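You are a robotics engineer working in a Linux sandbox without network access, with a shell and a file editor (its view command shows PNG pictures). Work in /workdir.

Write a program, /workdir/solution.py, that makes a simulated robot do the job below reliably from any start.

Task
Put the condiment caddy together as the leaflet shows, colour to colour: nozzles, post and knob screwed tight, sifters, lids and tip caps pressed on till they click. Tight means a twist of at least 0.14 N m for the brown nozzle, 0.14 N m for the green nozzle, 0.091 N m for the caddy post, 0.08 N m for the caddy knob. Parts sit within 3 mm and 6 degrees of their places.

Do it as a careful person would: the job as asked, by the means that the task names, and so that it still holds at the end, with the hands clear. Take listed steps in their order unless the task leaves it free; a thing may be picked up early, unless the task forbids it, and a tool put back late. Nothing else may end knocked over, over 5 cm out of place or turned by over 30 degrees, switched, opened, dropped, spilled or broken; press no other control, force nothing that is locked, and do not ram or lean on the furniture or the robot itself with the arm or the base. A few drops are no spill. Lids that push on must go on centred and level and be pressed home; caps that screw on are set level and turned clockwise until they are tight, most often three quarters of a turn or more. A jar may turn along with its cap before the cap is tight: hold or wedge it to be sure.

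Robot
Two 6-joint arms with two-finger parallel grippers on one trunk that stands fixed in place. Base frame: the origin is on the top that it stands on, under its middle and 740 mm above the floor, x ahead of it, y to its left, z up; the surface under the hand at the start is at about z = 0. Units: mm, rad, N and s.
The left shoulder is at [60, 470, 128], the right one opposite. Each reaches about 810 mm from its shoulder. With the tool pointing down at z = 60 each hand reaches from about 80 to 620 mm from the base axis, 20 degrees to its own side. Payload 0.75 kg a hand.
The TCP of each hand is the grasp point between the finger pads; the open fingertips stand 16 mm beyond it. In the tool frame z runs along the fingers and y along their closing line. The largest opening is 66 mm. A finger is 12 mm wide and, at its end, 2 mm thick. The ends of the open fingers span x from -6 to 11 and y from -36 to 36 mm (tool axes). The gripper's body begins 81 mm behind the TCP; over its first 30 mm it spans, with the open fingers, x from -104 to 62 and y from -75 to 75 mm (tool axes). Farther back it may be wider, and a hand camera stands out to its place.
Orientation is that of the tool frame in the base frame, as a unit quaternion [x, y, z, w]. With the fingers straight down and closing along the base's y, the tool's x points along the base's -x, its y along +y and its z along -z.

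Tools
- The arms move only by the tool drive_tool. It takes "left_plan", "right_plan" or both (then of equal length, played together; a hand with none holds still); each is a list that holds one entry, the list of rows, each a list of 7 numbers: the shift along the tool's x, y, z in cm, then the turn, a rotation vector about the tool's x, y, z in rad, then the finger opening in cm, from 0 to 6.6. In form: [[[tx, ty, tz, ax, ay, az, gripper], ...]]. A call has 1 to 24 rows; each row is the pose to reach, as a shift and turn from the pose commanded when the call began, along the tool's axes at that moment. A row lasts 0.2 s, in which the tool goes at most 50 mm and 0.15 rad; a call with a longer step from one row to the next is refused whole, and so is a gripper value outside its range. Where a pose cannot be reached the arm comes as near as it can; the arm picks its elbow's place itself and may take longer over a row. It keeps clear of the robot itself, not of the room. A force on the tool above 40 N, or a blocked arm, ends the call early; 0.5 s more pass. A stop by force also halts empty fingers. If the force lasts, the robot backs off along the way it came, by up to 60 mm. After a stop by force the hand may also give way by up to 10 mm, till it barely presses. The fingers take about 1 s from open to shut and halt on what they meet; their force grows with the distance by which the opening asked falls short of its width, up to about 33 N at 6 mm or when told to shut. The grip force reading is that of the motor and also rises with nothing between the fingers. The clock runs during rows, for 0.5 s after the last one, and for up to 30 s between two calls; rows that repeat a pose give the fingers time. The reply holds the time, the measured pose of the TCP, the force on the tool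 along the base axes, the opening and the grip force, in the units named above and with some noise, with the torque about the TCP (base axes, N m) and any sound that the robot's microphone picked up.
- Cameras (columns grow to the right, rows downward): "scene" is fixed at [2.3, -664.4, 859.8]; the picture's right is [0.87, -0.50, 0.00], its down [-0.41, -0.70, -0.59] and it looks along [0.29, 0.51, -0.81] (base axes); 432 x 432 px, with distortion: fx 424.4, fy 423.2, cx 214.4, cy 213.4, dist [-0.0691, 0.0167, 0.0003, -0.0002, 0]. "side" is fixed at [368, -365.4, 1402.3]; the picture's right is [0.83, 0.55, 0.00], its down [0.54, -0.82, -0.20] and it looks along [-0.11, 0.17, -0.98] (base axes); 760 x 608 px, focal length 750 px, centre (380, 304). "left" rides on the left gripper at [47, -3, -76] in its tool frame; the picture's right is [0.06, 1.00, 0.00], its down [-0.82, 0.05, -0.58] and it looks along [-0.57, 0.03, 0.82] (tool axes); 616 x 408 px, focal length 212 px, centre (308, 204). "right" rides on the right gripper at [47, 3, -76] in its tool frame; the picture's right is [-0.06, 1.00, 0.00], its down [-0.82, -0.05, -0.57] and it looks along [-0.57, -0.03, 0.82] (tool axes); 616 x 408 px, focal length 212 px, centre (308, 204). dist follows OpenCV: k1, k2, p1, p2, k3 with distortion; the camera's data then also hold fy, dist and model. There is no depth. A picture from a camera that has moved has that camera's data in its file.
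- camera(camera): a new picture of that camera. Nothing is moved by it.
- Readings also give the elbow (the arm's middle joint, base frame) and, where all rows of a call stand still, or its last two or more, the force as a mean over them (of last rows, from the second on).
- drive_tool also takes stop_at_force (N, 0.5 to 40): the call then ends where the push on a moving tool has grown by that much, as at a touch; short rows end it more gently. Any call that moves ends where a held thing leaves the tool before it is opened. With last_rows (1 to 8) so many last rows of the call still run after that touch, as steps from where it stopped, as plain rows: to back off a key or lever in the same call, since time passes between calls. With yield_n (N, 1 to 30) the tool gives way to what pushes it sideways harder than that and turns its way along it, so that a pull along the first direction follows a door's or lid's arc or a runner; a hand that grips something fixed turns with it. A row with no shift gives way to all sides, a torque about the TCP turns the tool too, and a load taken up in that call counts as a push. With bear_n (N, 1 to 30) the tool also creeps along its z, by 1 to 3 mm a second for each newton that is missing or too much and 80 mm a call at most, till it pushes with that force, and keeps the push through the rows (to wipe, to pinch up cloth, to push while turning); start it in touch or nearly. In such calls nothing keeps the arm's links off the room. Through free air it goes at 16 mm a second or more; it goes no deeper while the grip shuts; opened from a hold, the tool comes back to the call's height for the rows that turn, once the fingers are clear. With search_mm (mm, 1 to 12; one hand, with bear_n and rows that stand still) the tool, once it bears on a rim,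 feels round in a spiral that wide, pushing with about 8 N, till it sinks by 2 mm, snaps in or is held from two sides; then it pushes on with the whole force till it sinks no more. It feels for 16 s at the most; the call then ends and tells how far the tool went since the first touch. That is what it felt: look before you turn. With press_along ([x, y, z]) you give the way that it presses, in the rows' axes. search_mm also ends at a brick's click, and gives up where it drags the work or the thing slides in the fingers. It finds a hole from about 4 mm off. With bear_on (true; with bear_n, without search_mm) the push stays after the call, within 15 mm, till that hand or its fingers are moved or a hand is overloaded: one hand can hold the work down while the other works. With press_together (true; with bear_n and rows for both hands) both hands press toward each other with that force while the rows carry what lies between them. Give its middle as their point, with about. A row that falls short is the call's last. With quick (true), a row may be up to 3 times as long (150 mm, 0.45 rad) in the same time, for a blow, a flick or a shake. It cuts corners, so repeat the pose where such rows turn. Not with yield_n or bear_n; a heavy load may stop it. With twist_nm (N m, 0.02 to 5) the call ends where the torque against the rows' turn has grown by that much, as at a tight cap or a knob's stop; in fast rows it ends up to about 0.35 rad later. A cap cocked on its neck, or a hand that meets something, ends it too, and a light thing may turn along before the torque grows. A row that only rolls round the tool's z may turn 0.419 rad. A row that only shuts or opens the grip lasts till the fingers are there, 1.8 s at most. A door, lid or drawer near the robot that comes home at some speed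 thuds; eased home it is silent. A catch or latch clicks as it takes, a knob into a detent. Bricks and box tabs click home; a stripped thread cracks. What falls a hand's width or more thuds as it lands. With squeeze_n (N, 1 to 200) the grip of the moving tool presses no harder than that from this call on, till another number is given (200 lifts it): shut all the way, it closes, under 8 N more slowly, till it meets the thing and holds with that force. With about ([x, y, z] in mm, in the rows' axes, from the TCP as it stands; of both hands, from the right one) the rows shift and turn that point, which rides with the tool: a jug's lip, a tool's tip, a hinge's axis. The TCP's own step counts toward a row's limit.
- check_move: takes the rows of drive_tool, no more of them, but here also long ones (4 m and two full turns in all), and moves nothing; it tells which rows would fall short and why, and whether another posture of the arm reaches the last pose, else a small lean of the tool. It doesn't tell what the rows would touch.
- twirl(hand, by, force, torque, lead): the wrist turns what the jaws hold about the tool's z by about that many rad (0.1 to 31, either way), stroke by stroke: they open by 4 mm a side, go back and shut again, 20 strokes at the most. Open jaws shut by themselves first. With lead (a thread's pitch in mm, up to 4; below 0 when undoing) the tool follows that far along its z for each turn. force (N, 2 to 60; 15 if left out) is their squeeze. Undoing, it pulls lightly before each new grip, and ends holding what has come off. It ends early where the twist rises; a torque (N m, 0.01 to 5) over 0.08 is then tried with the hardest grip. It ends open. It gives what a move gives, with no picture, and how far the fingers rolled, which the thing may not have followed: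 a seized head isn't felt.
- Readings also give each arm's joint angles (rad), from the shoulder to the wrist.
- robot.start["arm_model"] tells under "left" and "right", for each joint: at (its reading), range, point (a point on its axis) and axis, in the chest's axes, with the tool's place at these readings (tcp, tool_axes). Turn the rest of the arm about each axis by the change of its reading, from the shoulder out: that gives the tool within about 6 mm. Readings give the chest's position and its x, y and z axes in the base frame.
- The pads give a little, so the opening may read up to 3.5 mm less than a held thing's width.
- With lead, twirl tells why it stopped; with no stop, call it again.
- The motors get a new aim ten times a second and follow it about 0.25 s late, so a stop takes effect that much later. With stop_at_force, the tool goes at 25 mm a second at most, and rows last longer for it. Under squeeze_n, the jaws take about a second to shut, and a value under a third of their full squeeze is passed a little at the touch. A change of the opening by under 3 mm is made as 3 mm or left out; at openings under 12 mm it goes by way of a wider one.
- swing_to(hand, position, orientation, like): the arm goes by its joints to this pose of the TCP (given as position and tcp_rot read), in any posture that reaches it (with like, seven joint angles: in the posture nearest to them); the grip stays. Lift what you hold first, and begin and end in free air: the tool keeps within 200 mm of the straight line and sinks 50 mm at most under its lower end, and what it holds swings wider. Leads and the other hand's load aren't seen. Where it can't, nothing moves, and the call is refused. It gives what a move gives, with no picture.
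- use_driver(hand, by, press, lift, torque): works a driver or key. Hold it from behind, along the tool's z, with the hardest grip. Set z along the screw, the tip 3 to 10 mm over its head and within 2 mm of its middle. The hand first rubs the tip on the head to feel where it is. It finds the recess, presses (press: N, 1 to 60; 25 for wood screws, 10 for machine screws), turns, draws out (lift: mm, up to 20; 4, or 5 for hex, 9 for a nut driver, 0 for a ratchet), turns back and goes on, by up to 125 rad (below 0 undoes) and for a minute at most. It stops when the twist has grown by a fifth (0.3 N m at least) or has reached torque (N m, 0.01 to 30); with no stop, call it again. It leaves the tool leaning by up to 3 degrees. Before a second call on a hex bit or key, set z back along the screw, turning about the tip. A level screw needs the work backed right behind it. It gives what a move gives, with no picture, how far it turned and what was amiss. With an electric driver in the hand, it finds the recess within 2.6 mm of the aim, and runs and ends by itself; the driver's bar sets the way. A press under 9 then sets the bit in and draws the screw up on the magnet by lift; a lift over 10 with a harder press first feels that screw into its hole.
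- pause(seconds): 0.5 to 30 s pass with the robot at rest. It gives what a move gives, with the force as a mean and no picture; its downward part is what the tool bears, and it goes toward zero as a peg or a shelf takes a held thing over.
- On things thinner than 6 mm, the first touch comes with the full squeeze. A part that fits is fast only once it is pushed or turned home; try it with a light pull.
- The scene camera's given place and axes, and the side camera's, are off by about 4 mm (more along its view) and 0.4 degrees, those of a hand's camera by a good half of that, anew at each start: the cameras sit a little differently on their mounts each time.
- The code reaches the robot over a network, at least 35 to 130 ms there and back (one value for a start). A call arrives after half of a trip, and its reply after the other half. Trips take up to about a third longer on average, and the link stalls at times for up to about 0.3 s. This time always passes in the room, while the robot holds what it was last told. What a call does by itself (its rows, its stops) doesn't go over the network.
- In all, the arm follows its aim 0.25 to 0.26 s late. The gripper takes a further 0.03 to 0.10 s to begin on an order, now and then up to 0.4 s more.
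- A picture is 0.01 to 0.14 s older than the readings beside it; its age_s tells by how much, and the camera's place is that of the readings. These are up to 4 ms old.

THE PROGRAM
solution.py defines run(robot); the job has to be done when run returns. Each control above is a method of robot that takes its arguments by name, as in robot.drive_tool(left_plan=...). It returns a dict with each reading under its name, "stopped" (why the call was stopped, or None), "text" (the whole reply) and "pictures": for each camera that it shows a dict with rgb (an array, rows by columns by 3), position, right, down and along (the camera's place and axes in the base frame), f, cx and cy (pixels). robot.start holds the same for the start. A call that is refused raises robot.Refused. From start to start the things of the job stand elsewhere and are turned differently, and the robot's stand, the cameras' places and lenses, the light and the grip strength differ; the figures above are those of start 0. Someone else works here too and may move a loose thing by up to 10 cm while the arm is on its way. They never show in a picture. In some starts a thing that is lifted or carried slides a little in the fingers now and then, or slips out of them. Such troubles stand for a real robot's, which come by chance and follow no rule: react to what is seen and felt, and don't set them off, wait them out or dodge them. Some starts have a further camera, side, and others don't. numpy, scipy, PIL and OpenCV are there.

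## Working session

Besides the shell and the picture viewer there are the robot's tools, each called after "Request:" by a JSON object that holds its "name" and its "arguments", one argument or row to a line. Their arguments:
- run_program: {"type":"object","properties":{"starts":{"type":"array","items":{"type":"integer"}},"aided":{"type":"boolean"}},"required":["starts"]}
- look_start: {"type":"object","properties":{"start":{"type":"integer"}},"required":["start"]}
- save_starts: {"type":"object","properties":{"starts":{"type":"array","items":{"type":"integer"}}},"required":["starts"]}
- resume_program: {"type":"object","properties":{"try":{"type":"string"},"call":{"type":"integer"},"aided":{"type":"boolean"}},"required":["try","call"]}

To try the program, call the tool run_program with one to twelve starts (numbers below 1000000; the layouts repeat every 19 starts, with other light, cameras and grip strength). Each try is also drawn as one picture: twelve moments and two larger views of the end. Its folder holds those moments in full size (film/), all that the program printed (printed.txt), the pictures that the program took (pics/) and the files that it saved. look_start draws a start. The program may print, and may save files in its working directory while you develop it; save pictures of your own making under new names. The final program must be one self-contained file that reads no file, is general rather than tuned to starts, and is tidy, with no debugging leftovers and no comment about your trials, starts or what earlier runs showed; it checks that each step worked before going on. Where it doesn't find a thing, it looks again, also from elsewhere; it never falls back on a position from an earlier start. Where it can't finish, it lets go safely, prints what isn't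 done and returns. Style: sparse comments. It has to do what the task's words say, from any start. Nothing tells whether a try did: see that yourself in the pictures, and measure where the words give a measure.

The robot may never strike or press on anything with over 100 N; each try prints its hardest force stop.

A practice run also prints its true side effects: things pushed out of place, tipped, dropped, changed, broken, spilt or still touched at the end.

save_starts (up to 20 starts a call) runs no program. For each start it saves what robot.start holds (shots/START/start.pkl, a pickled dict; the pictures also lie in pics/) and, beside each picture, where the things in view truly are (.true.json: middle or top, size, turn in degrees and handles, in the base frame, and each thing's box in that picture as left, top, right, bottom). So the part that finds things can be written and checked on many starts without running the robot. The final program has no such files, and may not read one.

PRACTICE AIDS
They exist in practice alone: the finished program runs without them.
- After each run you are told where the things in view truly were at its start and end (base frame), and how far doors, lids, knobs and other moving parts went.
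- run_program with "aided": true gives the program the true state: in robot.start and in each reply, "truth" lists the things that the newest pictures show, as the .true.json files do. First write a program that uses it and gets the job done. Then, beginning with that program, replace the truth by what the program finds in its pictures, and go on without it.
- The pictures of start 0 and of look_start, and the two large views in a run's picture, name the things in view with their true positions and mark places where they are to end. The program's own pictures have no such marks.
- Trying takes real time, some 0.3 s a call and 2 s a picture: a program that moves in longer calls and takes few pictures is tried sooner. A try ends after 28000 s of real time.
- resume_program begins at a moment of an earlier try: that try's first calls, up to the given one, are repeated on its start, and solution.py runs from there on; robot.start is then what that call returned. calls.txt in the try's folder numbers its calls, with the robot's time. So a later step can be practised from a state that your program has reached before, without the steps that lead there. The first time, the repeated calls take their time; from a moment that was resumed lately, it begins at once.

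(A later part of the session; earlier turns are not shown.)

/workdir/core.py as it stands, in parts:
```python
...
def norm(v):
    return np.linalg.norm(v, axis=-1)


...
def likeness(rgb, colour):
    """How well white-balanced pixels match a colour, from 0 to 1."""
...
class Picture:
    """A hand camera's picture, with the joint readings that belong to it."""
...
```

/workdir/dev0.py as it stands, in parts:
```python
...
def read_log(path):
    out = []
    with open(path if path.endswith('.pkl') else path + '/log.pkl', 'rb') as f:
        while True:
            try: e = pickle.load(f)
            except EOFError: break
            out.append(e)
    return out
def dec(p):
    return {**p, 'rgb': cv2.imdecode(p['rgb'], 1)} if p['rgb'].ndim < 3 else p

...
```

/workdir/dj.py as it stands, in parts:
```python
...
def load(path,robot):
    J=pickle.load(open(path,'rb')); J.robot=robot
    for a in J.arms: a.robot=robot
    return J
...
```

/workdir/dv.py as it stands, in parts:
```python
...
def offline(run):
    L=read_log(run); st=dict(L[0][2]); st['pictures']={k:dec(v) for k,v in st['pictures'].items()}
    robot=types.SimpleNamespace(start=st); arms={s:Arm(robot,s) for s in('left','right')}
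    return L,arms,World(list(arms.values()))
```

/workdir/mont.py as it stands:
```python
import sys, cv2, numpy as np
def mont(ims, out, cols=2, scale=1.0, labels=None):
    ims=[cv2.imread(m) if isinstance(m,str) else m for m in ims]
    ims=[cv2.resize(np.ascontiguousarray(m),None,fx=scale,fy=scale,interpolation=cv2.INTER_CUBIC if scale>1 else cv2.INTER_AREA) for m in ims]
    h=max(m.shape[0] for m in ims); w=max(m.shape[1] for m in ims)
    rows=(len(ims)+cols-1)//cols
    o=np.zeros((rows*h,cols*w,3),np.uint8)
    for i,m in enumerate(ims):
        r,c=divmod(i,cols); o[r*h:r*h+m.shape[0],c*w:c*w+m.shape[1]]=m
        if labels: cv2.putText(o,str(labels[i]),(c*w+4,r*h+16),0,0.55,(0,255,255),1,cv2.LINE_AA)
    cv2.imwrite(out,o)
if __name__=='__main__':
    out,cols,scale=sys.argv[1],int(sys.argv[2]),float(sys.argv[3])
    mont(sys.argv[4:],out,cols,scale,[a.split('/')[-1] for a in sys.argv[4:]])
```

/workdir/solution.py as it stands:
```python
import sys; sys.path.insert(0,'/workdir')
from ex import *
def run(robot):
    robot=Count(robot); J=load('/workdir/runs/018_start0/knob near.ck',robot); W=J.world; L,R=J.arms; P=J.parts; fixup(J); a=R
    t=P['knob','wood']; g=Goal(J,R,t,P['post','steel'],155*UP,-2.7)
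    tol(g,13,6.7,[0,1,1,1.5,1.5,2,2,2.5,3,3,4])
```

View /workdir/start0/pics/000_scene.png

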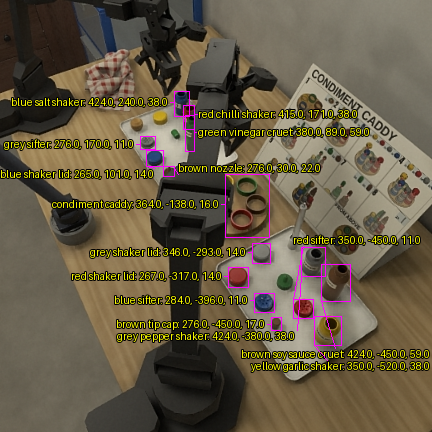

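View /workdir/start0/pics/000_side.png

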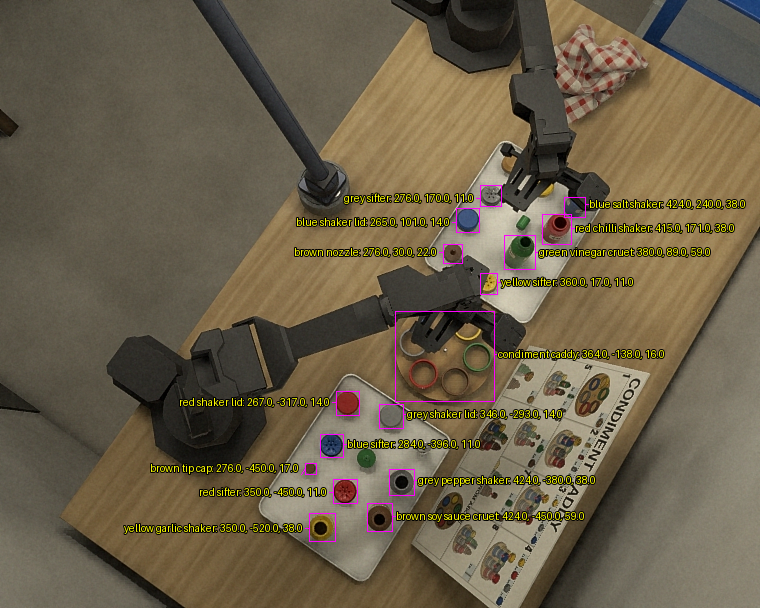

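```bash
cd /workdir; cat > t15.py <<'E'
import json,glob,numpy as np
SH={1:np.array([60,470.]),-1:np.array([60,-470.])}
for s in range(19):
    T={}
    for f in glob.glob(f'shots/{s}/pics/*.true.json'):
        for t in json.load(open(f))['things']: T[t['name']]=t
    c=T['condiment caddy']; cc=np.array(c['centre'][:2]); y=np.radians(c['yaw'])
    d=lambda p:'%d/%d'%(np.linalg.norm(p-SH[1]),np.linalg.norm(p-SH[-1]))
    out=f'{s:2d} caddy {cc} {d(cc)} |'
    for i,n in enumerate(('red','brown','green','yellow','blue','grey')):
        p=cc+60*np.array([np.cos(y+i*np.pi/3),np.sin(y+i*np.pi/3)]); out+=f' {n[:3]} {d(p)}'
    print(out)
    far=[(n,min(np.linalg.norm(np.array(t['centre'][:2])-SH[k]) for k in SH)) for n,t in T.items() if 'caddy' not in n]
    print('     far',[(n,int(r)) for n,r in far if r>500],'tilted',[(n,t['centre'],t['tilt']) for n,t in T.items() if t['tilt']>5], [n for n in T if not any(k in n for k in('shaker','cruet','sifter','nozzle','cap','caddy'))])
E
python t15.py
```

```text
 0 caddy [ 364. -138.] 679/450 | red 728/400 bro 735/456 gre 689/504 yel 632/501 blu 625/451 gre 675/397
     far [('yellow sifter', 543)] tilted [] []
 1 caddy [256.  48.] 465/553 | red 410/609 bro 419/563 gre 477/506 yel 521/499 blu 513/550 gre 460/603
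     far [] tilted [] []
 2 caddy [ 332. -151.] 677/419 | red 731/372 bro 729/430 gre 678/474 yel 625/468 blu 628/416 gre 683/365
     far [('green vinegar cruet', 519), ('brown nozzle', 513)] tilted [('brown tip cap', [284.0, -440.0, 13.0], 89)] []
 3 caddy [ 338. -138.] 668/433 | red 721/385 bro 720/442 gre 670/488 yel 617/483 blu 617/432 gre 671/379
     far [('green vinegar cruet', 519), ('yellow sifter', 566)] tilted [] []
 4 caddy [ 337. -127.] 658/440 | red 713/396 bro 708/454 gre 655/497 yel 604/489 blu 610/435 gre 666/385
     far [('green vinegar cruet', 526), ('brown nozzle', 503)] tilted [] []
 5 caddy [364.  -2.] 561/558 | red 612/508 bro 615/563 gre 568/611 yel 512/609 blu 508/559 gre 560/505
     far [] tilted [] []
 6 caddy [347.   3.] 548/553 | red 601/505 bro 599/561 gre 548/608 yel 495/603 blu 498/551 gre 553/499
     far [] tilted [] []
 7 caddy [296.  58.] 474/578 | red 525/522 bro 529/570 gre 483/624 yel 426/635 blu 421/592 gre 473/534
     far [] tilted [('brown tip cap', [282.0, -204.0, 13.0], 89)] []
 8 caddy [ 339. -145.] 675/428 | red 729/384 bro 725/442 gre 673/485 yel 621/476 blu 626/422 gre 682/372
     far [('green vinegar cruet', 559)] tilted [] []
 9 caddy [ 316. -148.] 668/411 | red 701/444 bro 641/471 gre 608/444 yel 640/384 blu 700/351 gre 728/385
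     far [('green vinegar cruet', 519), ('brown nozzle', 515)] tilted [('brown tip cap', [263.0, -439.0, 13.0], 89)] []
10 caddy [292.   7.] 517/530 | red 575/481 bro 564/537 gre 509/584 yel 461/581 blu 474/529 gre 532/477
     far [] tilted [('brown tip cap', [281.0, -284.0, 13.0], 89)] []
11 caddy [355.  50.] 513/597 | red 563/546 bro 568/600 gre 521/650 yel 465/650 blu 459/601 gre 511/546
     far [] tilted [('brown tip cap', [296.0, -245.0, 13.0], 89)] []
12 caddy [ 341. -147.] 677/428 | red 732/384 bro 728/442 gre 675/484 yel 624/475 blu 629/421 gre 685/372
     far [('green vinegar cruet', 519)] tilted [('brown tip cap', [428.0, -279.0, 13.0], 89)] []
13 caddy [ 373. -148.] 692/449 | red 746/408 bro 743/467 gre 692/507 yel 639/493 blu 643/438 gre 698/391
     far [('green vinegar cruet', 519), ('grey sifter', 533)] tilted [('brown tip cap', [255.0, -423.0, 13.0], 89)] []
14 caddy [290.  73.] 458/589 | red 512/536 bro 510/588 gre 459/640 yel 406/644 blu 409/596 gre 465/541
     far [] tilted [] []
15 caddy [ 321. -143.] 666/418 | red 612/468 bro 617/416 gre 673/364 yel 720/371 blu 716/428 gre 664/473
     far [('brown nozzle', 510), ('yellow sifter', 584)] tilted [('brown tip cap', [267.0, -447.0, 14.0], 90)] []
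16 caddy [309.  60.] 479/585 | red 535/536 bro 528/592 gre 475/640 yel 424/636 blu 433/584 gre 491/532
     far [] tilted [('brown tip cap', [245.0, -225.0, 13.0], 89)] []
17 caddy [365.   9.] 552/567 | red 600/514 bro 609/567 gre 565/618 yel 507/622 blu 497/574 gre 546/518
     far [] tilted [] []
18 caddy [ 337. -133.] 663/436 | red 716/388 bro 715/445 gre 664/491 yel 611/486 blu 613/434 gre 667/382
     far [('green vinegar cruet', 553)] tilted [] []
```

```bash
cd /workdir; cat runs/009_start0/printed.txt | cut -c1-220 | head -120
```

```text
yellow shaker [ 0.02  0.11 18.87]
grey shaker [-0.53 -0.22 19.38]
brown cruet [-0.4   0.09 19.97]
pick red sifter 9.115602098852085 0.0
  seen red sifter hover {'caddy': 0.7, 'yellow sifter': 0.7, 'green cruet': 0.52, 'green tip cap': 0.78, 'yellow shaker': 0.27, 'grey shaker': 0.17, 'brown cruet': 0.59, 'red sifter': 0.72, 'grey lid': 0.41}
  seen red sifter low {'caddy': 0.68, 'yellow sifter': 0.66, 'red sifter': 0.72, 'green cruet': 0.6, 'yellow shaker': 0.33, 'grey lid': 0.37}
down           t262.1 [372.2 -78.2  95.5] tilt [-0.1  0.1] F [0.2 1.3 1. ] T [ 0.    0.05 -0.04] w 55.4 0.0
[372.02 -78.37  95.11]
shut           t263.5 [372.1 -78.6  93.8] tilt [-0.2 -0.1] F [0.3 0.9 3.7] T [-0.16  0.04 -0.04] w 34.3 33.1
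[ 2.5   0.   19.71] [ 0. -0. -1.]
  seen red sifter held {'caddy': 0.69, 'yellow sifter': 0.68, 'green cruet': 0.56, 'brown cruet': 0.53, 'yellow shaker': 0.53, 'red sifter': 0.75, 'grey lid': 0.39}
in hand [ 2.22 -0.13 19.58] [ 0.21 -0.18]
place 11.21460183660255 0.7853981633974483
  seen red sifter over {'tray': 0.96, 'red sifter': 0.73, 'blue sifter': 0.63, 'brown tip cap': 0.72}
  seen red sifter near {'tray': 0.83, 'red sifter': 0.64, 'brown tip cap': 0.62}
in hand [ 2.11 -0.1  19.75] [ 0.32 -0.32]
near     t278.7 off [0.8 0.2 6.5] tilt [-0.2  0.1] F [-2.6  0.2  0.6] T [-0.01  0.03  0.03] w 34.3 q6 -0.95 lag 0.024
checkpoint red sifter near call 243
h 0      t280.5 off [0.1 0.8 0.1] tilt [ 0.  -0.1] F [0.  0.4 3.3] T [-0.02  0.06 -0.04] w 34.3 q6 -0.94 lag 0.017
h -2     t281.9 off [ 0.3  0.9 -0. ] tilt [-0.1 -0.2] F [-0.8  0.9 12.8] T [ 0.12  0.35 -0.07] w 34.3 q6 -0.94 lag 0.010
  seen red sifter pressed {'tray': 0.84, 'red sifter': 0.7, 'brown tip cap': 0.55}
eased    t283.0 off [0.4 0.9 0.2] tilt [-0.1 -0.2] F [ 1.  -1.3  2.2] T [0.01 0.07 0.05] w 34.3 q6 -0.94 lag 0.020
  seen red sifter left {'tray': 0.98, 'blue sifter': 0.65, 'brown tip cap': 0.66, 'red sifter': 0.73}
RESULT [-2.3   3.07  0.45] [0.19 0.09] caddy [ 360.04 -136.82   -0.08]
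checkpoint red sifter done call 250
pick yellow sifter 10.167404285405954 1.832595714594046
  seen yellow sifter hover {'tray': 0.89, 'yellow sifter': 0.65, 'green cruet': 0.45, 'blue lid': 0.83, 'grey sifter': 0.77, 'yellow lid': 0.8, 'knob': 0.6}
  seen yellow sifter low {'tray': 0.87, 'yellow sifter': 0.6, 'green cruet': 0.63, 'blue lid': 0.79, 'grey sifter': 0.76, 'yellow lid': 0.77, 'knob': 0.58}
down           t300.5 [354.4  19.1  24.9] tilt [ 0.1 -0.3] F [-0.3  1.5 -2. ] T [0.01 0.01 0.04] w 55.3 0.0
[354.4   19.89  25.13]
shut           t301.9 [355.3  18.9  25.8] tilt [ 0.1 -0.3] F [-0.1 -0.1 -0.5] T [-0.02 -0.03  0.04] w 34.3 32.9
[ 1.21  0.   21.72] [ 0. -0. -1.]
  seen yellow sifter held {'tray': 0.87, 'brown nozzle': 0.51, 'green cruet': 0.53, 'grey sifter': 0.78, 'yellow lid': 0.78, 'knob': 0.61, 'yellow sifter': 0.57}
in hand [ 1.49 -0.12 21.57] [0.28 0.05]
place 12.0 0.0
  seen yellow sifter over {'caddy': 0.7, 'yellow sifter': 0.59, 'green cruet': 0.52, 'green tip cap': 0.77, 'yellow shaker': 0.53, 'brown cruet': 0.56, 'grey lid': 0.41}
  seen yellow sifter near {'caddy': 0.68, 'yellow sifter': 0.58, 'green cruet': 0.6, 'yellow shaker': 0.49, 'grey shaker': 0.15, 'grey lid': 0.35}
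in hand [ 1.41 -0.16 21.57] [ 0.01 -0.04]
near     t315.3 off [ 0.  -0.3 13.7] tilt [-0.  -0.1] F [-3.2 -2.9 -0.7] T [ 0.01 -0.04 -0.03] w 34.3 q6 0.89 lag 0.002
checkpoint yellow sifter near call 277
h 8      t316.9 off [-0.6  0.1  8.4] tilt [-0.2 -0.1] F [1.  1.  1.5] T [-0.03 -0.01 -0.02] w 34.3 q6 0.89 lag 0.001
h 5      t318.3 off [-0.8 -0.4  4.6] tilt [0.1 0. ] F [-0.6 -0.6  0.5] T [ 0.04 -0.05 -0.01] w 34.3 q6 0.89 lag 0.003
h 3      t319.5 off [-0.6  0.1  2.9] tilt [0.1 0. ] F [-0.4  0.   1.1] T [-0.06  0.03 -0.01] w 34.3 q6 0.89 lag 0.003
h 1      t320.6 off [-0.6 -0.2  1.5] tilt [0.1 0. ] F [0.5 0.7 1.4] T [-0.06 -0.02 -0.04] w 34.3 q6 0.89 lag 0.003
h -1     t322.0 off [-0.2  0.4  1.1] tilt [-0.  -0.1] F [1.  1.2 6.6] T [-0.12  0.08 -0.02] w 34.3 q6 0.89 lag 0.003
F 5      t323.2 off [-0.2  0.2  1. ] tilt [-0.3 -0.4] F [ 1.4  2.2 12.6] T [-0.03  0.06  0.  ] w 34.3 q6 0.89 lag 0.004
F 10     t324.3 off [-0.1  0.1  0.9] tilt [-0.3 -0.4] F [ 1.2  2.2 15.9] T [-0.05  0.1   0.03] w 34.3 q6 0.89 lag 0.004
F 15     t325.5 off [-0.5 -0.3 -0.2] tilt [-0.1 -0.3] F [ 1.8  2.8 19.8] T [-0.06  0.08  0.01] w 34.3 q6 0.89 lag 0.004 heard: snap
F 20     t326.6 off [-0.6 -0.5 -0.3] tilt [-0.1 -0.3] F [ 1.2  1.4 23.9] T [ 0.    0.03 -0.01] w 34.3 q6 0.89 lag 0.004
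F 25     t327.8 off [-0.6 -0.6 -0.5] tilt [-0.1 -0.3] F [ 2.   2.8 28.5] T [0.02 0.04 0.03] w 34.3 q6 0.89 lag 0.004
  seen yellow sifter pressed {'caddy': 0.65, 'yellow sifter': 0.58, 'yellow shaker': 0.46, 'green cruet': 0.62, 'grey shaker': 0.09, 'grey lid': 0.3}
eased    t329.1 off [-0.4 -0.9  0.3] tilt [-0.2 -0.2] F [1.  1.5 1.6] T [0.04 0.04 0.04] w 34.3 q6 0.89 lag 0.003
  seen yellow sifter left {'caddy': 0.68, 'green cruet': 0.5, 'green tip cap': 0.78, 'yellow shaker': 0.55, 'brown cruet': 0.56, 'grey lid': 0.41, 'yellow sifter': 0.64}
RESULT [ 0.58 -0.41  0.57] [-0.59  0.05] caddy [ 359.9  -136.73   -0.08]
checkpoint yellow sifter done call 292
pick brown nozzle 11.476401224401702 -0.5235987755982988
  seen brown nozzle hover {'caddy': 0.5, 'tray': 0.98, 'brown nozzle': 0.63, 'yellow shaker': 0.41, 'blue lid': 0.57, 'grey sifter': 0.71, 'green tip cap': 0.7, 'yellow sifter': 0.55}
  seen brown nozzle low {'caddy': 0.53, 'tray': 0.97, 'brown nozzle': 0.6, 'yellow shaker': 0.39, 'yellow sifter': 0.56, 'blue lid': 0.52, 'grey sifter': 0.65, 'green tip cap': 0.71}
down           t340.8 [272.2  30.8  23.6] tilt [0.  0.2] F [-0.7 -1.6 -1. ] T [ 0.03 -0.02 -0.01] w 47.4 0.0
[270.97  29.97  22.13]
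shut           t342.0 [271.8  30.9  24.4] tilt [-0.1  0.3] F [-0.5 -1.8 -0.5] T [ 0.06 -0.01  0.  ] w 33.0 33.3
[ 0.16 -0.   20.22] [ 0.  0. -1.]
  seen brown nozzle held {'caddy': 0.58, 'tray': 0.97, 'yellow shaker': 0.54, 'yellow sifter': 0.58, 'blue lid': 0.52, 'green tip cap': 0.69, 'grey sifter': 0.63, 'brown nozzle': 0.5}
in hand [ 0.2  -0.15 19.72] [0.64 0.25]
place 11.997955053631255 -2.8797932657906435
  seen brown nozzle over {'caddy': 0.62, 'tray': 0.96, 'brown nozzle': 0.38, 'yellow shaker': 0.36, 'yellow sifter': 0.55, 'green cruet': 0.77, 'blue lid': 0.76, 'grey sifter': 0.71, 'brown cruet': 0.39, 'post': 0.68, 'g
  seen brown nozzle near {'caddy': 0.62, 'brown nozzle': 0.37, 'yellow sifter': 0.5, 'yellow shaker': 0.36, 'blue lid': 0.8, 'brown cruet': 0.32, 'grey lid': 0.57, 'post': 0.6}
in hand [ 0.22 -0.15 19.71] [0.64 0.24]
near     t360.1 off [-0.  -0.1 15.8] tilt [ 0.2 -0.2] F [-1.2 -2.6 -0.5] T [ 0.02 -0.03 -0.04] w 33.0 q6 -2.71 lag 0.002
checkpoint brown nozzle near call 318
h 10     t361.7 off [-0.2 -0.6  9.9] tilt [0.  0.4] F [ 0.6 -0.   1.2] T [-0.02  0.1   0.04] w 33.0 q6 -2.70 lag 0.008
h 8      t362.8 off [-0.3 -0.3  6.9] tilt [0.2 0.1] F [0.9 0.8 1.1] T [-0.07  0.01  0.06] w 33.0 q6 -2.70 lag 0.008
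h 6      t364.0 off [-0.1 -0.4  6.5] tilt [0.1 0. ] F [0.9 1.3 4.9] T [-0.06  0.08  0.06] w 33.0 q6 -2.70 lag 0.007
h 4      t365.4 off [ 0.4 -0.1  6.6] tilt [-0.  -0.1] F [0.7 0.6 8.4] T [-0.09  0.06  0.04] w 33.0 q6 -2.70 lag 0.006
checkpoint nozzle on call 322
roll 1   t366.7 off [ 0.7 -0.4  6.3] tilt [-0.2 -0.5] F [ 2.3  3.  11.5] T [-0.23  0.08  0.06] w 33.0 q6 -2.29 lag 0.016
roll 2   t368.1 off [ 0.8 -0.8  6.1] tilt [-0.3 -0.6] F [ 1.6  0.9 10.8] T [-0.21  0.09  0.06] w 33.0 q6 -1.87 lag 0.017
roll 3   t369.5 off [ 0.6 -1.   5.8] tilt [-0.7 -0.6] F [ 1.   0.6 10.6] T [-0.21  0.09  0.1 ] w 33.0 q6 -1.45 lag 0.013
  seen roll3 {'caddy': 0.68, 'tray': 0.87, 'brown nozzle': 0.39, 'yellow sifter': 0.58, 'yellow shaker': 0.37, 'red lid': 0.75, 'blue lid': 0.77, 'brown cruet': 0.43, 'grey sifter': 0.8, 'knob': 0.65}
roll 4   t371.0 off [ 0.6 -0.9  5.6] tilt [-1.  -0.8] F [ 0.8  1.8 10.9] T [-0.14  0.26  0.05] w 33.0 q6 -1.03 lag 0.014
roll 5   t372.4 off [ 0.5 -1.1  5.3] tilt [-1.3 -0.7] F [1.1 1.  9.6] T [-0.14  0.16  0.06] w 33.0 q6 -0.61 lag 0.012
roll 6   t373.8 off [ 0.2 -1.3  4.8] tilt [-1.4 -0.4] F [1.8 0.1 8.1] T [-0.12  0.02  0.05] w 33.0 q6 -0.19 lag 0.014
  seen roll6 {'caddy': 0.67, 'brown nozzle': 0.34, 'grey lid': 0.42, 'brown cruet': 0.36, 'grey shaker': 0.16}
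roll 7   t375.3 off [ 0.2 -1.3  4.6] tilt [-1.5 -0.1] F [1.9 0.2 9. ] T [-0.11  0.19  0.09] w 33.0 q6 0.23 lag 0.013
roll 8   t376.7 off [-0.1 -1.7  4.3] tilt [-1.3  0.2] F [1.9 2.  8.2] T [-0.11  0.07  0.06] w 33.0 q6 0.65 lag 0.013
roll 9   t378.1 off [-0.5 -1.7  4.1] tilt [-1.1  0.4] F [1.4 1.2 9.3] T [-0.13  0.17  0.06] w 33.0 q6 1.07 lag 0.014
  seen roll9 {'caddy': 0.63, 'brown nozzle': 0.39, 'yellow sifter': 0.44, 'yellow shaker': 0.43, 'red lid': 0.78, 'green nozzle': 0.78, 'blue sifter': 0.67, 'brown cruet': 0.27}
roll 10  t379.6 off [-0.6 -1.7  3.9] tilt [-0.8  0.7] F [0.6 0.5 6.7] T [0.01 0.07 0.08] w 33.0 q6 1.50 lag 0.009
roll 11  t381.0 off [-0.8 -1.5  3.7] tilt [-0.6  0.8] F [0.3 0.2 7.6] T [0.05 0.14 0.03] w 33.0 q6 1.92 lag 0.007
roll 12  t382.4 off [-0.8 -1.6  3.5] tilt [-0.2  0.8] F [-0.3 -1.   6.1] T [0.07 0.11 0.09] w 33.0 q6 2.34 lag 0.007
  seen roll12 {'caddy': 0.71, 'tray': 0.95, 'brown nozzle': 0.46, 'green nozzle': 0.78, 'brown cruet': 0.43, 'grey lid': 0.58, 'post': 0.61, 'red sifter': 0.78, 'grey shaker': 0.36}
checkpoint rolled call 338
```

```bash
cd /workdir; ls runs/013_start0 | head -30; for r in 012 013 014 015; do echo == $r; ls runs/${r}_start0/*.py 2>/dev/null; done; cat runs/014_start0/*.py 2>/dev/null | head -40; head -c 1500 runs/014_start0/printed.txt; tail -5 runs/014_start0/calls.txt | cut -c1-400
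```

```text
calls.txt
film
film.png
log.pkl
pics
printed.txt
solution.py
== 012
runs/012_start0/solution.py
== 013
runs/013_start0/solution.py
== 014
runs/014_start0/solution.py
== 015
runs/015_start0/solution.py
import sys; sys.path.insert(0,'/workdir')
from ex import *
def run(robot):
    robot=Count(robot); robot.n=369; J=load('/workdir/runs/012_start0/regrip.ck',robot); W=J.world; L,R=J.arms; P=J.parts; fixup(J)
    t=P['nozzle','brown']; g=Goal(J,R,t,P['cruet','brown'],98*UP,-2.7); a=R
    def tr():
        rep=robot.camera(camera='right'); pic=Picture(a,rep['pictures']['right']); T=truth(rep)
        print('     q6 %.1f'%np.degrees(pic.q[5]),[(n,T[n]['yaw']) for n in ('brown cruet','brown nozzle','caddy') if n in T],'rel',(T['brown nozzle']['yaw']-T['brown cruet']['yaw'])%360)
    aim0=a.q+a.play[:,0]; F0=0
    def roll(by,n,**k):
        rep=robot.drive_tool(right_plan=[[[0,0,0,0,0,by*(j+1)/n,0] for j in range(n)]],**k); q=a.q[5]; a.read(rep)
        a.aim=a.aim.copy(); a.aim[5]=a.aim[5]+by if not rep['stopped'] else a.q[5]
        print('   ',k,'turned %.3f'%(a.q[5]-q),'Fz',a.force[2],'Tz',a.torque[2],bool(rep['stopped'])); return rep['stopped']
    for F in (10,15,20):
        for tw in (.2,.15,.12,.1,.08,.06,.04):
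            if abs(F-a.force[2])>2:
                aim0=a.q+a.play[:,0]; F0=0
                for _ in range(3):
                    F0+=(F-a.force[2])*.9
                    aim=aim0+a.springs(-F0*UP); aim[5]=a.aim[5]; a.send([aim]*3)
                    if abs(F-a.force[2])<2: break
                g.st(f'F{F}')
            roll(-.02,1); s=roll(.16,6,twist_nm=tw)
            if s: a.rebase(); break
        tr()
place 11.995876206287921 -2.8797932657906435
F10      t419.8 off [-0.2 -2.  -0.2] tilt [-0.5  0.1] F [ 1.   1.2 10.8] T [0.02 0.03 0.02] w 32.5 q6 -1.51 lag 0.003
    {} turned -0.007 Fz 11.3 Tz -0.11 False
    {'twist_nm': 0.2} turned 0.131 Fz 10.4 Tz 0.09 False
    {} turned 0.001 Fz 10.8 Tz -0.07 False
    {'twist_nm': 0.15} turned 0.139 Fz 10.4 Tz 0.13 False
    {} turned -0.001 Fz 10.3 Tz -0.08 False
    {'twist_nm': 0.12} turned 0.141 Fz 8.6 Tz 0.11 False
    {} turned 0.000 Fz 9.3 Tz -0.04 False
    {'twist_nm': 0.1} turned 0.146 Fz 8.2 Tz 0.09 False
    {} turned 0.004 Fz 9.2 Tz -0.06 False
    {'twist_nm': 0.08} turned 0.131 Fz 9.2 Tz 0.11 False
    {} turned 0.000 Fz 9.7 Tz -0.01 False
    {'twist_nm': 0.06} turned 0.137 Fz 8.0 Tz 0.14 False
    {} turned 0.003 Fz 8.8 Tz 0.0 False
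    {'twist_nm': 0.04} turned 0.027 Fz 2.3 Tz -0.09 True
     q6 -37.4 [('brown cruet', 139.0), ('brown nozzle', 50.0), ('caddy', -100.0)] rel 271.0
F15      t443.3 off [-2.3 -2.4 -0.2] tilt [-0.1  0.7] F [ 1.1  0.7 14.7] T [ 0.09 -0.11  0.03] w 32.5 q6 -0.66 lag 0.008
    {} turned -0.007 Fz 15.2 Tz -0.14 False
    {'twist_nm': 0.2} turned 0.137 Fz 15.5 Tz 0.13 False
    {} turned 0.000 Fz 15.9 Tz -0.07 False
    {'twist_nm': 0.15} turned 0.144 Fz 13.9 Tz 0.15 False
    {} turned -0.004 Fz 13.8 Tz -0.15 False
    {'twist_nm': 0.12} turned 0.141 Fz 14.2 Tz 0.15 False
    {} turned 0.000 Fz 16.0 Tz -0.08 False
    {'twist_nm': 0.1} turned 0.037 Fz 3.5 Tz -0.08 True
     q6 -12.1 [('brown cr405 465.3 s drive_tool
406 467.9 s drive_tool
407 468.7 s drive_tool
408 469.9 s drive_tool
409 469.9 s camera
```

```bash
cd /workdir; cut -c1-200 runs/015_start0/printed.txt | head -50; grep -n -i "twist\|stopped" runs/01[78]_start0/printed.txt | cut -c1-420 | head -12
```

```text
place 11.995876206287921 -2.8797932657906435
  seen above {'caddy': 0.68, 'tray': 0.97, 'yellow sifter': 0.57, 'red lid': 0.76, 'blue lid': 0.75, 'brown cruet': 0.42, 'grey sifter': 0.78, 'brown nozzle': 0.57}
[ 46.62 -38.96 116.43] [-0.  0.  1.]
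near           t425.1 [ 404.4 -172.3  150.5] tilt [0.1 0.1] F [ 3.2  3.2 -0.5] T [-0.02  0.02  0.02] w 24.5 0.0
on             t426.0 [ 404.7 -172.8  146.4] tilt [-0.   0.1] F [1.9 1.  3.2] T [-0.05  0.02  0.07] w 24.5 0.1
  seen on {'caddy': 0.68, 'yellow sifter': 0.54, 'red lid': 0.73, 'blue lid': 0.76, 'brown cruet': 0.39, 'grey sifter': 0.77, 'brown nozzle': 0.52}
F15            t427.4 [ 404.8 -172.9  145.9] tilt [0.1 0.1] F [ 1.5  1.7 16. ] T [-0.09  0.04  0.02] w 24.5 0.0
    {} turned 0.138 Fz 15.5 Tz 0.14 False
    {} turned 0.155 Fz 15.9 Tz 0.21 False
    {} turned 0.148 Fz 15.4 Tz 0.14 False
               t432.1 [ 405.7 -173.6  146.3] tilt [0.3 0.3] F [ 3.1  0.5 15.4] T [-0.11 -0.07  0.14] w 10.2 33.0
     q6 -60.3 [('brown cruet', 173.0), ('brown nozzle', 78.0), ('caddy', -100.0)] rel 265.0
F22            t433.4 [ 405.3 -173.9  146. ] tilt [0.2 0.3] F [ 1.6  1.2 20.9] T [-0.11 -0.03  0.05] w 22.8 0.0
    {} turned 0.145 Fz 20.8 Tz 0.21 False
    {} turned 0.147 Fz 21.0 Tz 0.2 False
    {} turned 0.152 Fz 21.1 Tz 0.17 False
               t438.1 [ 406.3 -174.4  145.9] tilt [0.5 0.1] F [ 2.1  0.9 21.1] T [-0.01 -0.21  0.17] w 10.4 33.4
     q6 -34.6 [('brown cruet', 156.0), ('brown nozzle', 56.0), ('caddy', -100.0)] rel 260.0
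F28            t441.7 [ 404.1 -174.4  145.4] tilt [-0.1  0.1] F [ 0.5  0.6 28.8] T [-0.22 -0.06  0.01] w 22.4 0.1
    {} turned 0.143 Fz 26.5 Tz 0.21 False
    {} turned 0.152 Fz 27.0 Tz 0.23 False
    {} turned 0.147 Fz 28.5 Tz 0.2 False
               t446.4 [ 406.3 -175.5  145.5] tilt [0.3 0. ] F [ 2.5  0.4 28.5] T [ 0.05 -0.03  0.2 ] w 10.4 33.0
     q6 -8.6 [('brown cruet', 138.0), ('brown nozzle', 33.0), ('caddy', -100.0)] rel 255.0
F34            t447.6 [ 405.9 -176.1  145.2] tilt [ 0.3 -0.1] F [ 3.5  2.2 33.8] T [-0.15  0.06  0.05] w 21.8 0.0
    {} turned 0.137 Fz 33.8 Tz 0.23 False
    {} turned 0.147 Fz 33.5 Tz 0.32 False
    {} turned 0.149 Fz 33.6 Tz 0.2 False
               t452.3 [ 405.6 -176.6  145.2] tilt [ 0.1 -0. ] F [ 2.8  0.3 33.6] T [-0.06 -0.03  0.2 ] w 10.4 33.2
     q6 16.8 [('brown cruet', 121.0), ('brown nozzle', 9.0), ('caddy', -100.0)] rel 248.0
  seen end {'caddy': 0.59, 'yellow sifter': 0.51, 'yellow shaker': 0.36, 'brown nozzle': 0.19, 'brown cruet': 0.36, 'post': 0.48}
     q6 17.0 [('brown cruet', 120.0), ('brown nozzle', 9.0), ('caddy', -100.0)] rel 249.0
  seen left {'caddy': 0.63, 'yellow sifter': 0.54, 'yellow shaker': 0.39, 'green cruet': 0.75, 'brown nozzle': 0.31, 'brown cruet': 0.38, 'post': 0.63}
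checkpoint tight call 406
```

```bash
cd /workdir; cat runs/015_start0/solution.py; cat runs/017_start0/solution.py; cut -c1-170 runs/017_start0/printed.txt | tail -42
```

```text
import sys; sys.path.insert(0,'/workdir')
from ex import *
def run(robot):
    robot=Count(robot); robot.n=369; J=load('/workdir/runs/012_start0/regrip.ck',robot); W=J.world; L,R=J.arms; P=J.parts; fixup(J)
    t=P['nozzle','brown']; g=Goal(J,R,t,P['cruet','brown'],98*UP,-2.7); a=R
    def tr():
        rep=robot.camera(camera='right'); pic=Picture(a,rep['pictures']['right']); T=truth(rep)
        print('     q6 %.1f'%np.degrees(pic.q[5]),[(n,T[n]['yaw']) for n in ('brown cruet','brown nozzle','caddy') if n in T],'rel',(T['brown nozzle']['yaw']-T['brown cruet']['yaw'])%360)
    aim0=a.q+a.play[:,0]; F0=0
    def roll(by,n,**k):
        rep=robot.drive_tool(right_plan=[[[0,0,0,0,0,by*(j+1)/n,0] for j in range(n)]],**k); q=a.q[5]; a.read(rep)
        a.aim=a.aim.copy(); a.aim[5]=a.aim[5]+by if not rep['stopped'] else a.q[5]
        print('   ',k,'turned %.3f'%(a.q[5]-q),'Fz',a.force[2],'Tz',a.torque[2],bool(rep['stopped'])); return rep['stopped']
    a.send([a.q+a.play[:,0]]*2); p,Rt=t.pose(); a.grip(42); a.held=None; W.mount(t,g.base,(p-g.base.p)@g.base.R,spread(1,1,.01))
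    P0,R0=a.pose(); R0=between(R0[:,2],-UP)@R0
    a.move([(P0+30*UP,R0)],15); a.grip(24); shot(J,a,'above'); print((t.p-J.caddy.p),t.R[:,2])
    top=t.p+14.4*UP
    a.move([(top-R0@[3.7,0,20],R0)],10,within=.6); state(a,'near')
    a.move([(top-R0@[3.7,0,15.5],R0)],3); state(a,'on'); shot(J,a,'on')
    aim0=a.aim; F0=0
    for F in (15,22,28,34):
        for _ in range(3):
            F0+=(F-a.force[2])*.9
            aim=aim0+a.springs(-F0*UP); aim[5]=a.aim[5]; a.send([aim]*3)
            if abs(F-a.force[2])<2: break
        state(a,f'F{F}')
        for k in range(3): roll(.15,5)
        state(a,''); tr()
    shot(J,a,'end')
    a.send([a.q+a.play[:,0]]*2); P0,R0=a.pose(); a.move([(P0+30*UP,R0)],15); tr(); shot(J,a,'left'); save(J,'tight')
import sys; sys.path.insert(0,'/workdir')
from ex import *
def run(robot):
    robot=Count(robot); robot.n=492; J=load('/workdir/runs/016_start0/post1.ck',robot); W=J.world; L,R=J.arms; P=J.parts; fixup(J); a=R
    t=P['post','steel']; g=Goal(J,R,t,J.caddy,DECK*UP,-2.7)
    for k in range(5):
        regrip(g); save(J,f'grip{k}'); aim=a.q+a.play[:,0]+a.springs(-7*UP); aim[5]=a.aim[5]; a.send([aim]*2)
        for j in range(13):
            a.send([aim+np.eye(6)[5]*.42*(j+i/3) for i in (1,2,3)])
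            if j%4==0 or a.torque[2]>.12: g.st(f'{k} {j}')
            if a.aim[5]-a.q[5]>.024: g.st('END'); save(J,'end'); return
place 11.874733003976166 -2.8797932657906435
regrip   t558.9 off [-0.3 -0.2  3.5] tilt [ 0.1 -0.1] F [ 2.2  2.9 -0.2] T [-0.03 -0.03 -0.02] w 13.6 q6 -2.70 lag 0.001
checkpoint grip0 call 501
0 0      t561.0 off [-0.4 -0.4  3.3] tilt [ 0. -0.] F [0.3 1.  3.4] T [-0.02  0.05  0.07] w 13.6 q6 -2.29 lag 0.010
0 4      t565.7 off [-0.4 -0.5  3. ] tilt [0.1 0.1] F [1.  1.7 3.7] T [-0.06  0.11  0.05] w 13.6 q6 -0.61 lag 0.011
0 8      t570.3 off [-0.6 -0.9  2.7] tilt [0.3 0.1] F [2.2 1.3 4.7] T [-0.04  0.13  0.06] w 13.6 q6 1.07 lag 0.012
0 12     t575.0 off [-0.7 -0.4  2.4] tilt [ 0.3 -0.1] F [0.6 0.6 3.4] T [ 0.06 -0.04  0.03] w 13.6 q6 2.75 lag 0.013
regrip   t585.8 off [-2.1 -1.5  2.6] tilt [0.5 0.1] F [-1.4 -0.9  1. ] T [-0.02 -0.09 -0.04] w 13.8 q6 -2.70 lag 0.002
checkpoint grip1 call 524
1 0      t587.9 off [-2.4 -1.   2.5] tilt [0.6 0. ] F [1.2 0.7 8.3] T [-0.05  0.03  0.06] w 13.8 q6 -2.29 lag 0.012
1 4      t592.5 off [-2.  -1.1  2.2] tilt [0.5 0.1] F [-2.  -0.9  4.1] T [ 0.1  -0.13  0.07] w 13.8 q6 -0.61 lag 0.010
1 8      t597.2 off [-1.6 -1.2  1.9] tilt [0.4 0.1] F [-0.7  0.9  2. ] T [0.09 0.01 0.07] w 13.8 q6 1.06 lag 0.016
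1 12     t601.9 off [-1.8 -1.5  1.6] tilt [0.3 0.2] F [1.2 1.8 4.4] T [-0.09  0.12  0.03] w 13.8 q6 2.75 lag 0.013
regrip   t609.3 off [-1.9 -1.3  1.7] tilt [0.4 0.1] F [-0.2 -1.2 -0.1] T [ 0.03  0.04 -0.02] w 13.6 q6 -2.70 lag -0.002
checkpoint grip2 call 543
2 0      t611.4 off [-2.  -0.6  1.8] tilt [ 0.3 -0.1] F [-0.7 -1.5  5.8] T [0.11 0.04 0.08] w 13.8 q6 -2.29 lag 0.014
2 4      t616.2 off [-0.3 -0.2  1.3] tilt [-0.3  0.1] F [-1.8 -2.4  7.3] T [ 0.02 -0.04  0.09] w 13.6 q6 -0.62 lag 0.015
2 8      t620.9 off [ 0.3 -2.2  1.2] tilt [-0.2  0.7] F [-2.1 -1.2  2.3] T [0.16 0.09 0.03] w 13.6 q6 1.06 lag 0.018
2 12     t625.5 off [-1.6 -2.5  0.8] tilt [0.4 0.5] F [1.5 1.1 5.1] T [0.03 0.15 0.09] w 13.6 q6 2.74 lag 0.018
regrip   t634.5 off [-1.5 -2.6  0.9] tilt [0.3 0.5] F [0.4 0.6 0.1] T [-0.01 -0.13 -0.01] w 13.8 q6 -2.70 lag 0.008
checkpoint grip3 call 564
3 0      t636.6 off [-2.1 -2.3  0.7] tilt [0.5 0.4] F [1.6 1.  6.8] T [-0.06  0.09  0.07] w 13.8 q6 -2.29 lag 0.018
3 4      t641.3 off [-3.4 -0.7  0.4] tilt [ 1. -0.] F [-2.8 -2.1  2.7] T [ 0.1  -0.16  0.04] w 13.6 q6 -0.61 lag 0.016
3 8      t645.9 off [-1.5  0.3  0.1] tilt [ 0.4 -0.3] F [-1.7 -0.9  1.6] T [0.02 0.03 0.17] w 13.6 q6 1.06 lag 0.026
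END      t645.9 off [-1.5  0.3  0.1] tilt [ 0.4 -0.3] F [-1.7 -0.9  1.6] T [0.02 0.03 0.17] w 13.6 q6 1.06 lag 0.026
checkpoint end call 574
```

```bash
cd /workdir; df -h . | tail -1; du -sh runs; ls runs/008_start0/*.png | head -50; python mont.py v/a.png 2 0.75 "runs/008_start0/grey shaker hover.png" "runs/008_start0/grey shaker left.png" "runs/008_start0/brown cruet left.png" "runs/009_start0/yellow sifter over.png"
```

```text
/dev/vda        252G  2.2G   79G   3% /
456M	runs
runs/008_start0/brown cruet around.png
runs/008_start0/brown cruet held.png
runs/008_start0/brown cruet hover.png
runs/008_start0/brown cruet left.png
runs/008_start0/brown cruet near.png
runs/008_start0/brown cruet over.png
runs/008_start0/brown cruet pressed.png
runs/008_start0/film.png
runs/008_start0/grey lid around.png
runs/008_start0/grey lid held.png
runs/008_start0/grey lid hover.png
runs/008_start0/grey lid left.png
runs/008_start0/grey lid near.png
runs/008_start0/grey lid over.png
runs/008_start0/grey lid pressed.png
runs/008_start0/grey shaker around.png
runs/008_start0/grey shaker held.png
runs/008_start0/grey shaker hover.png
runs/008_start0/grey shaker left.png
runs/008_start0/grey shaker near.png
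runs/008_start0/grey shaker over.png
runs/008_start0/grey shaker pressed.png
runs/008_start0/red sifter around.png
runs/008_start0/red sifter held.png
runs/008_start0/red sifter hover.png
runs/008_start0/red sifter left.png
runs/008_start0/red sifter near.png
runs/008_start0/red sifter over.png
runs/008_start0/red sifter pressed.png
runs/008_start0/yellow shaker around.png
runs/008_start0/yellow shaker held.png
runs/008_start0/yellow shaker hover.png
runs/008_start0/yellow shaker left.png
runs/008_start0/yellow shaker near.png
runs/008_start0/yellow shaker over.png
runs/008_start0/yellow shaker pressed.png
```

View /workdir/v/a.png

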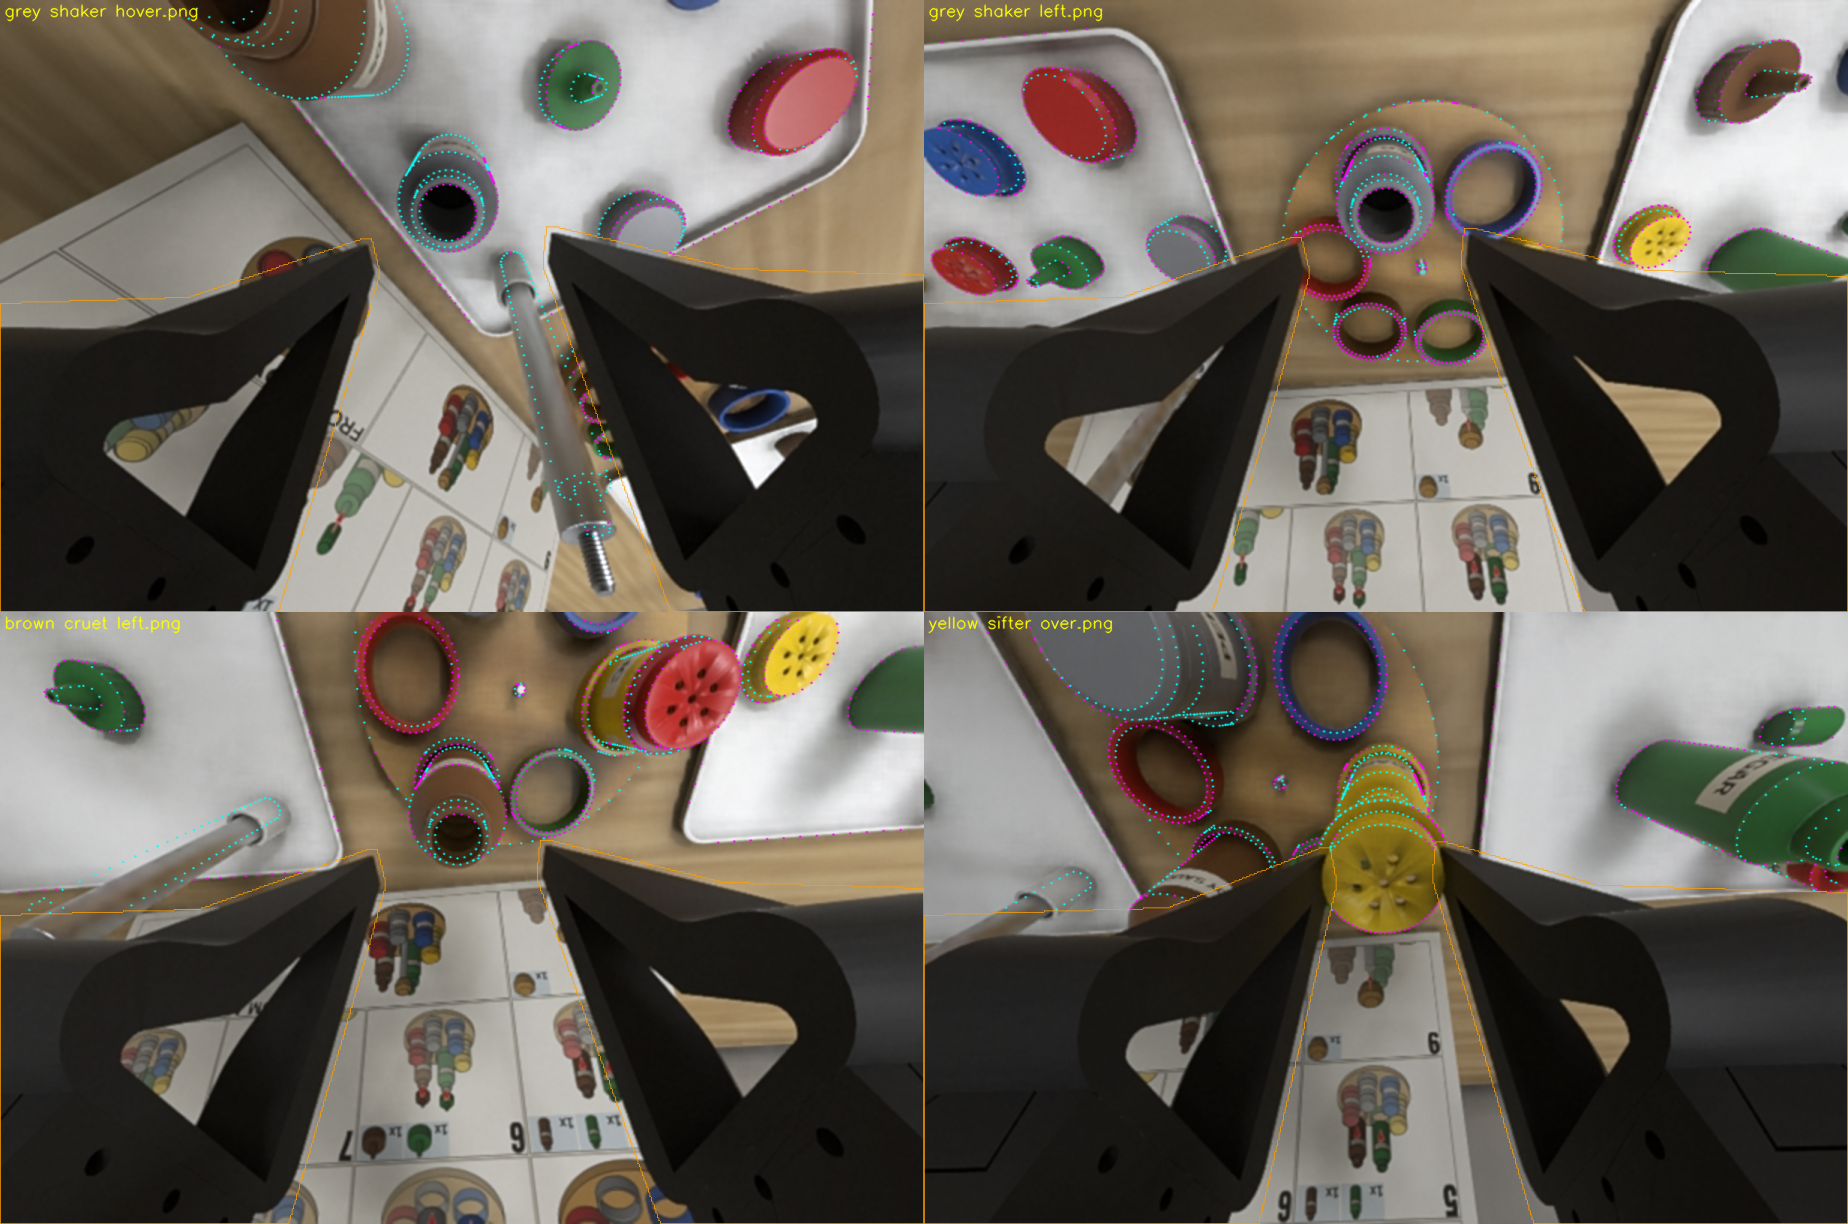

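```bash
cd /workdir; cat > t16.py <<'E'
from dv import *
for run in ('008_start0','009_start0','018_start0','005_start7'):
    L=read_log('runs/'+run); out={'left':[],'right':[]}
    for name,kw,rep in L:
        if name=='camera':
            rgb=dec(rep['pictures'][kw['camera']])['rgb'][:200].astype(float).reshape(-1,3)
            pale=rgb[(rgb.min(1)>.85*rgb.max(1))&(rgb.max(1)>80)]
            out[kw['camera']].append((int(np.percentile(rgb.max(1),88)),int(np.percentile(pale.max(1),80)) if len(pale)>3000 else 0,int(rgb.mean())))
    print(run); 
    for k in out: print(' ',k,' '.join('%d/%d/%d'%o for o in out[k][:40]))
E
OMP_NUM_THREADS=1 python t16.py
```

```text
008_start0
  left 182/205/113 188/203/110 198/214/122 181/203/118 182/207/116
  right 172/201/106 182/198/107 171/182/107 159/177/99 175/194/106 176/188/101 188/194/97 193/202/104 185/214/107 173/210/103 170/215/101 202/225/114 186/194/112 197/202/121 182/187/112 210/221/108 209/221/98 197/211/89 204/214/105 176/182/122 169/183/122 197/202/138 202/213/104 210/220/101 188/199/87 218/228/114 147/157/97 147/119/94 154/167/105 207/224/123 149/176/88 183/213/108 199/217/117 194/204/113 214/217/146 192/196/123 182/209/108 171/211/98 169/215/95 186/214/113
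009_start0
  left 
  right 211/219/112 206/215/103 211/218/111 168/169/97 179/181/104 189/192/110 170/173/101 160/178/99 156/173/97 166/186/104 204/208/109 218/222/111 213/216/104 204/208/110 202/206/124 206/210/123 219/223/132 191/202/106 194/203/104 164/0/101 165/209/93 167/216/103 162/126/94
018_start0
  left 203/227/133 181/200/124 183/200/121 176/0/117 175/0/115
  right 176/229/111 191/252/122 192/0/127 191/0/125 198/0/133 210/217/124 229/235/134
005_start7
  left 195/208/128 161/193/111 177/190/124 199/211/127 195/210/136 186/193/118
  right 178/187/105 163/176/103 161/187/104 177/183/103 167/175/102 171/183/107
```

```bash
cd /workdir; cat > t16.py <<'E'
from dv import *
for run in ('008_start0','018_start0','005_start7','005_start1','005_start12','005_start15'):
    L,arms,W=offline('runs/'+run) if run!='018_start0' else (read_log('runs/'+run),arms,W); out=[]
    for name,kw,rep in L:
        for a in arms.values():
            if a.side+'_gripper_width' in rep: a.width=rep[a.side+'_gripper_width']
        if name=='camera':
            pic=Picture(arms[kw['camera']],dec(rep['pictures'][kw['camera']]))
            rgb=pic.plain[::3,::3]; fr=pic.free[::3,::3]>0
            w=(likeness(rgb,'wood')>.5)&fr; wh=(likeness(rgb,'white')>.5)&fr
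            out.append('%.2f(%d,%d)'%(np.percentile(rgb[w].max(1),75) if w.sum()>50 else 0,100*w.sum()/fr.sum(),100*wh.sum()/fr.sum()))
    print(run,' '.join(out[:30]))
E
OMP_NUM_THREADS=1 python t16.py
```

```text
008_start0 0.91(41,37) 0.83(39,42) 0.81(40,39) 0.90(46,28) 0.87(53,29) 0.91(44,35) 0.76(32,42) 0.73(32,42) 0.86(53,32) 0.84(43,28) 0.81(27,47) 0.63(5,42) 0.66(13,46) 0.84(34,35) 0.86(44,30) 0.88(52,24) 0.82(35,39) 0.64(37,38) 0.62(35,40) 0.61(38,37) 0.66(21,38) 0.68(24,29) 0.68(27,25) 0.69(23,40) 0.63(20,57) 0.65(7,64) 0.61(14,63) 0.67(20,41) 0.67(24,33) 0.68(26,30)
018_start0 0.90(62,19) 0.93(60,21) 0.87(39,36) 0.90(40,37) 0.85(41,34) 0.94(88,8) 0.94(88,9) 0.94(83,10) 0.94(84,10) 0.94(88,7) 0.74(34,36) 0.72(33,36)
005_start7 0.77(32,35) 0.86(36,45) 0.81(44,35) 0.93(51,31) 0.79(48,27) 0.91(45,33) 0.73(30,29) 0.84(34,41) 0.77(30,33) 0.95(48,38) 0.81(25,48) 0.93(35,34)
005_start1 0.79(33,39) 0.86(36,41) 0.82(47,34) 0.91(53,28) 0.80(52,26) 0.93(50,30) 0.75(32,30) 0.82(33,42) 0.81(35,35) 0.94(49,37) 0.80(29,46) 0.88(32,32)
005_start12 0.86(44,35) 0.92(49,30) 0.93(51,29) 0.85(54,27) 0.82(42,27) 0.91(56,23) 0.80(42,29) 0.90(46,33) 0.77(36,32) 0.85(37,39) 0.75(25,43) 0.89(41,30)
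005_start15 0.86(45,36) 0.94(45,31) 0.93(49,32) 0.92(56,26) 0.83(42,26) 0.95(58,23) 0.82(44,28) 0.92(43,33) 0.75(35,32) 0.82(36,37) 0.74(23,44) 0.92(46,23)
```

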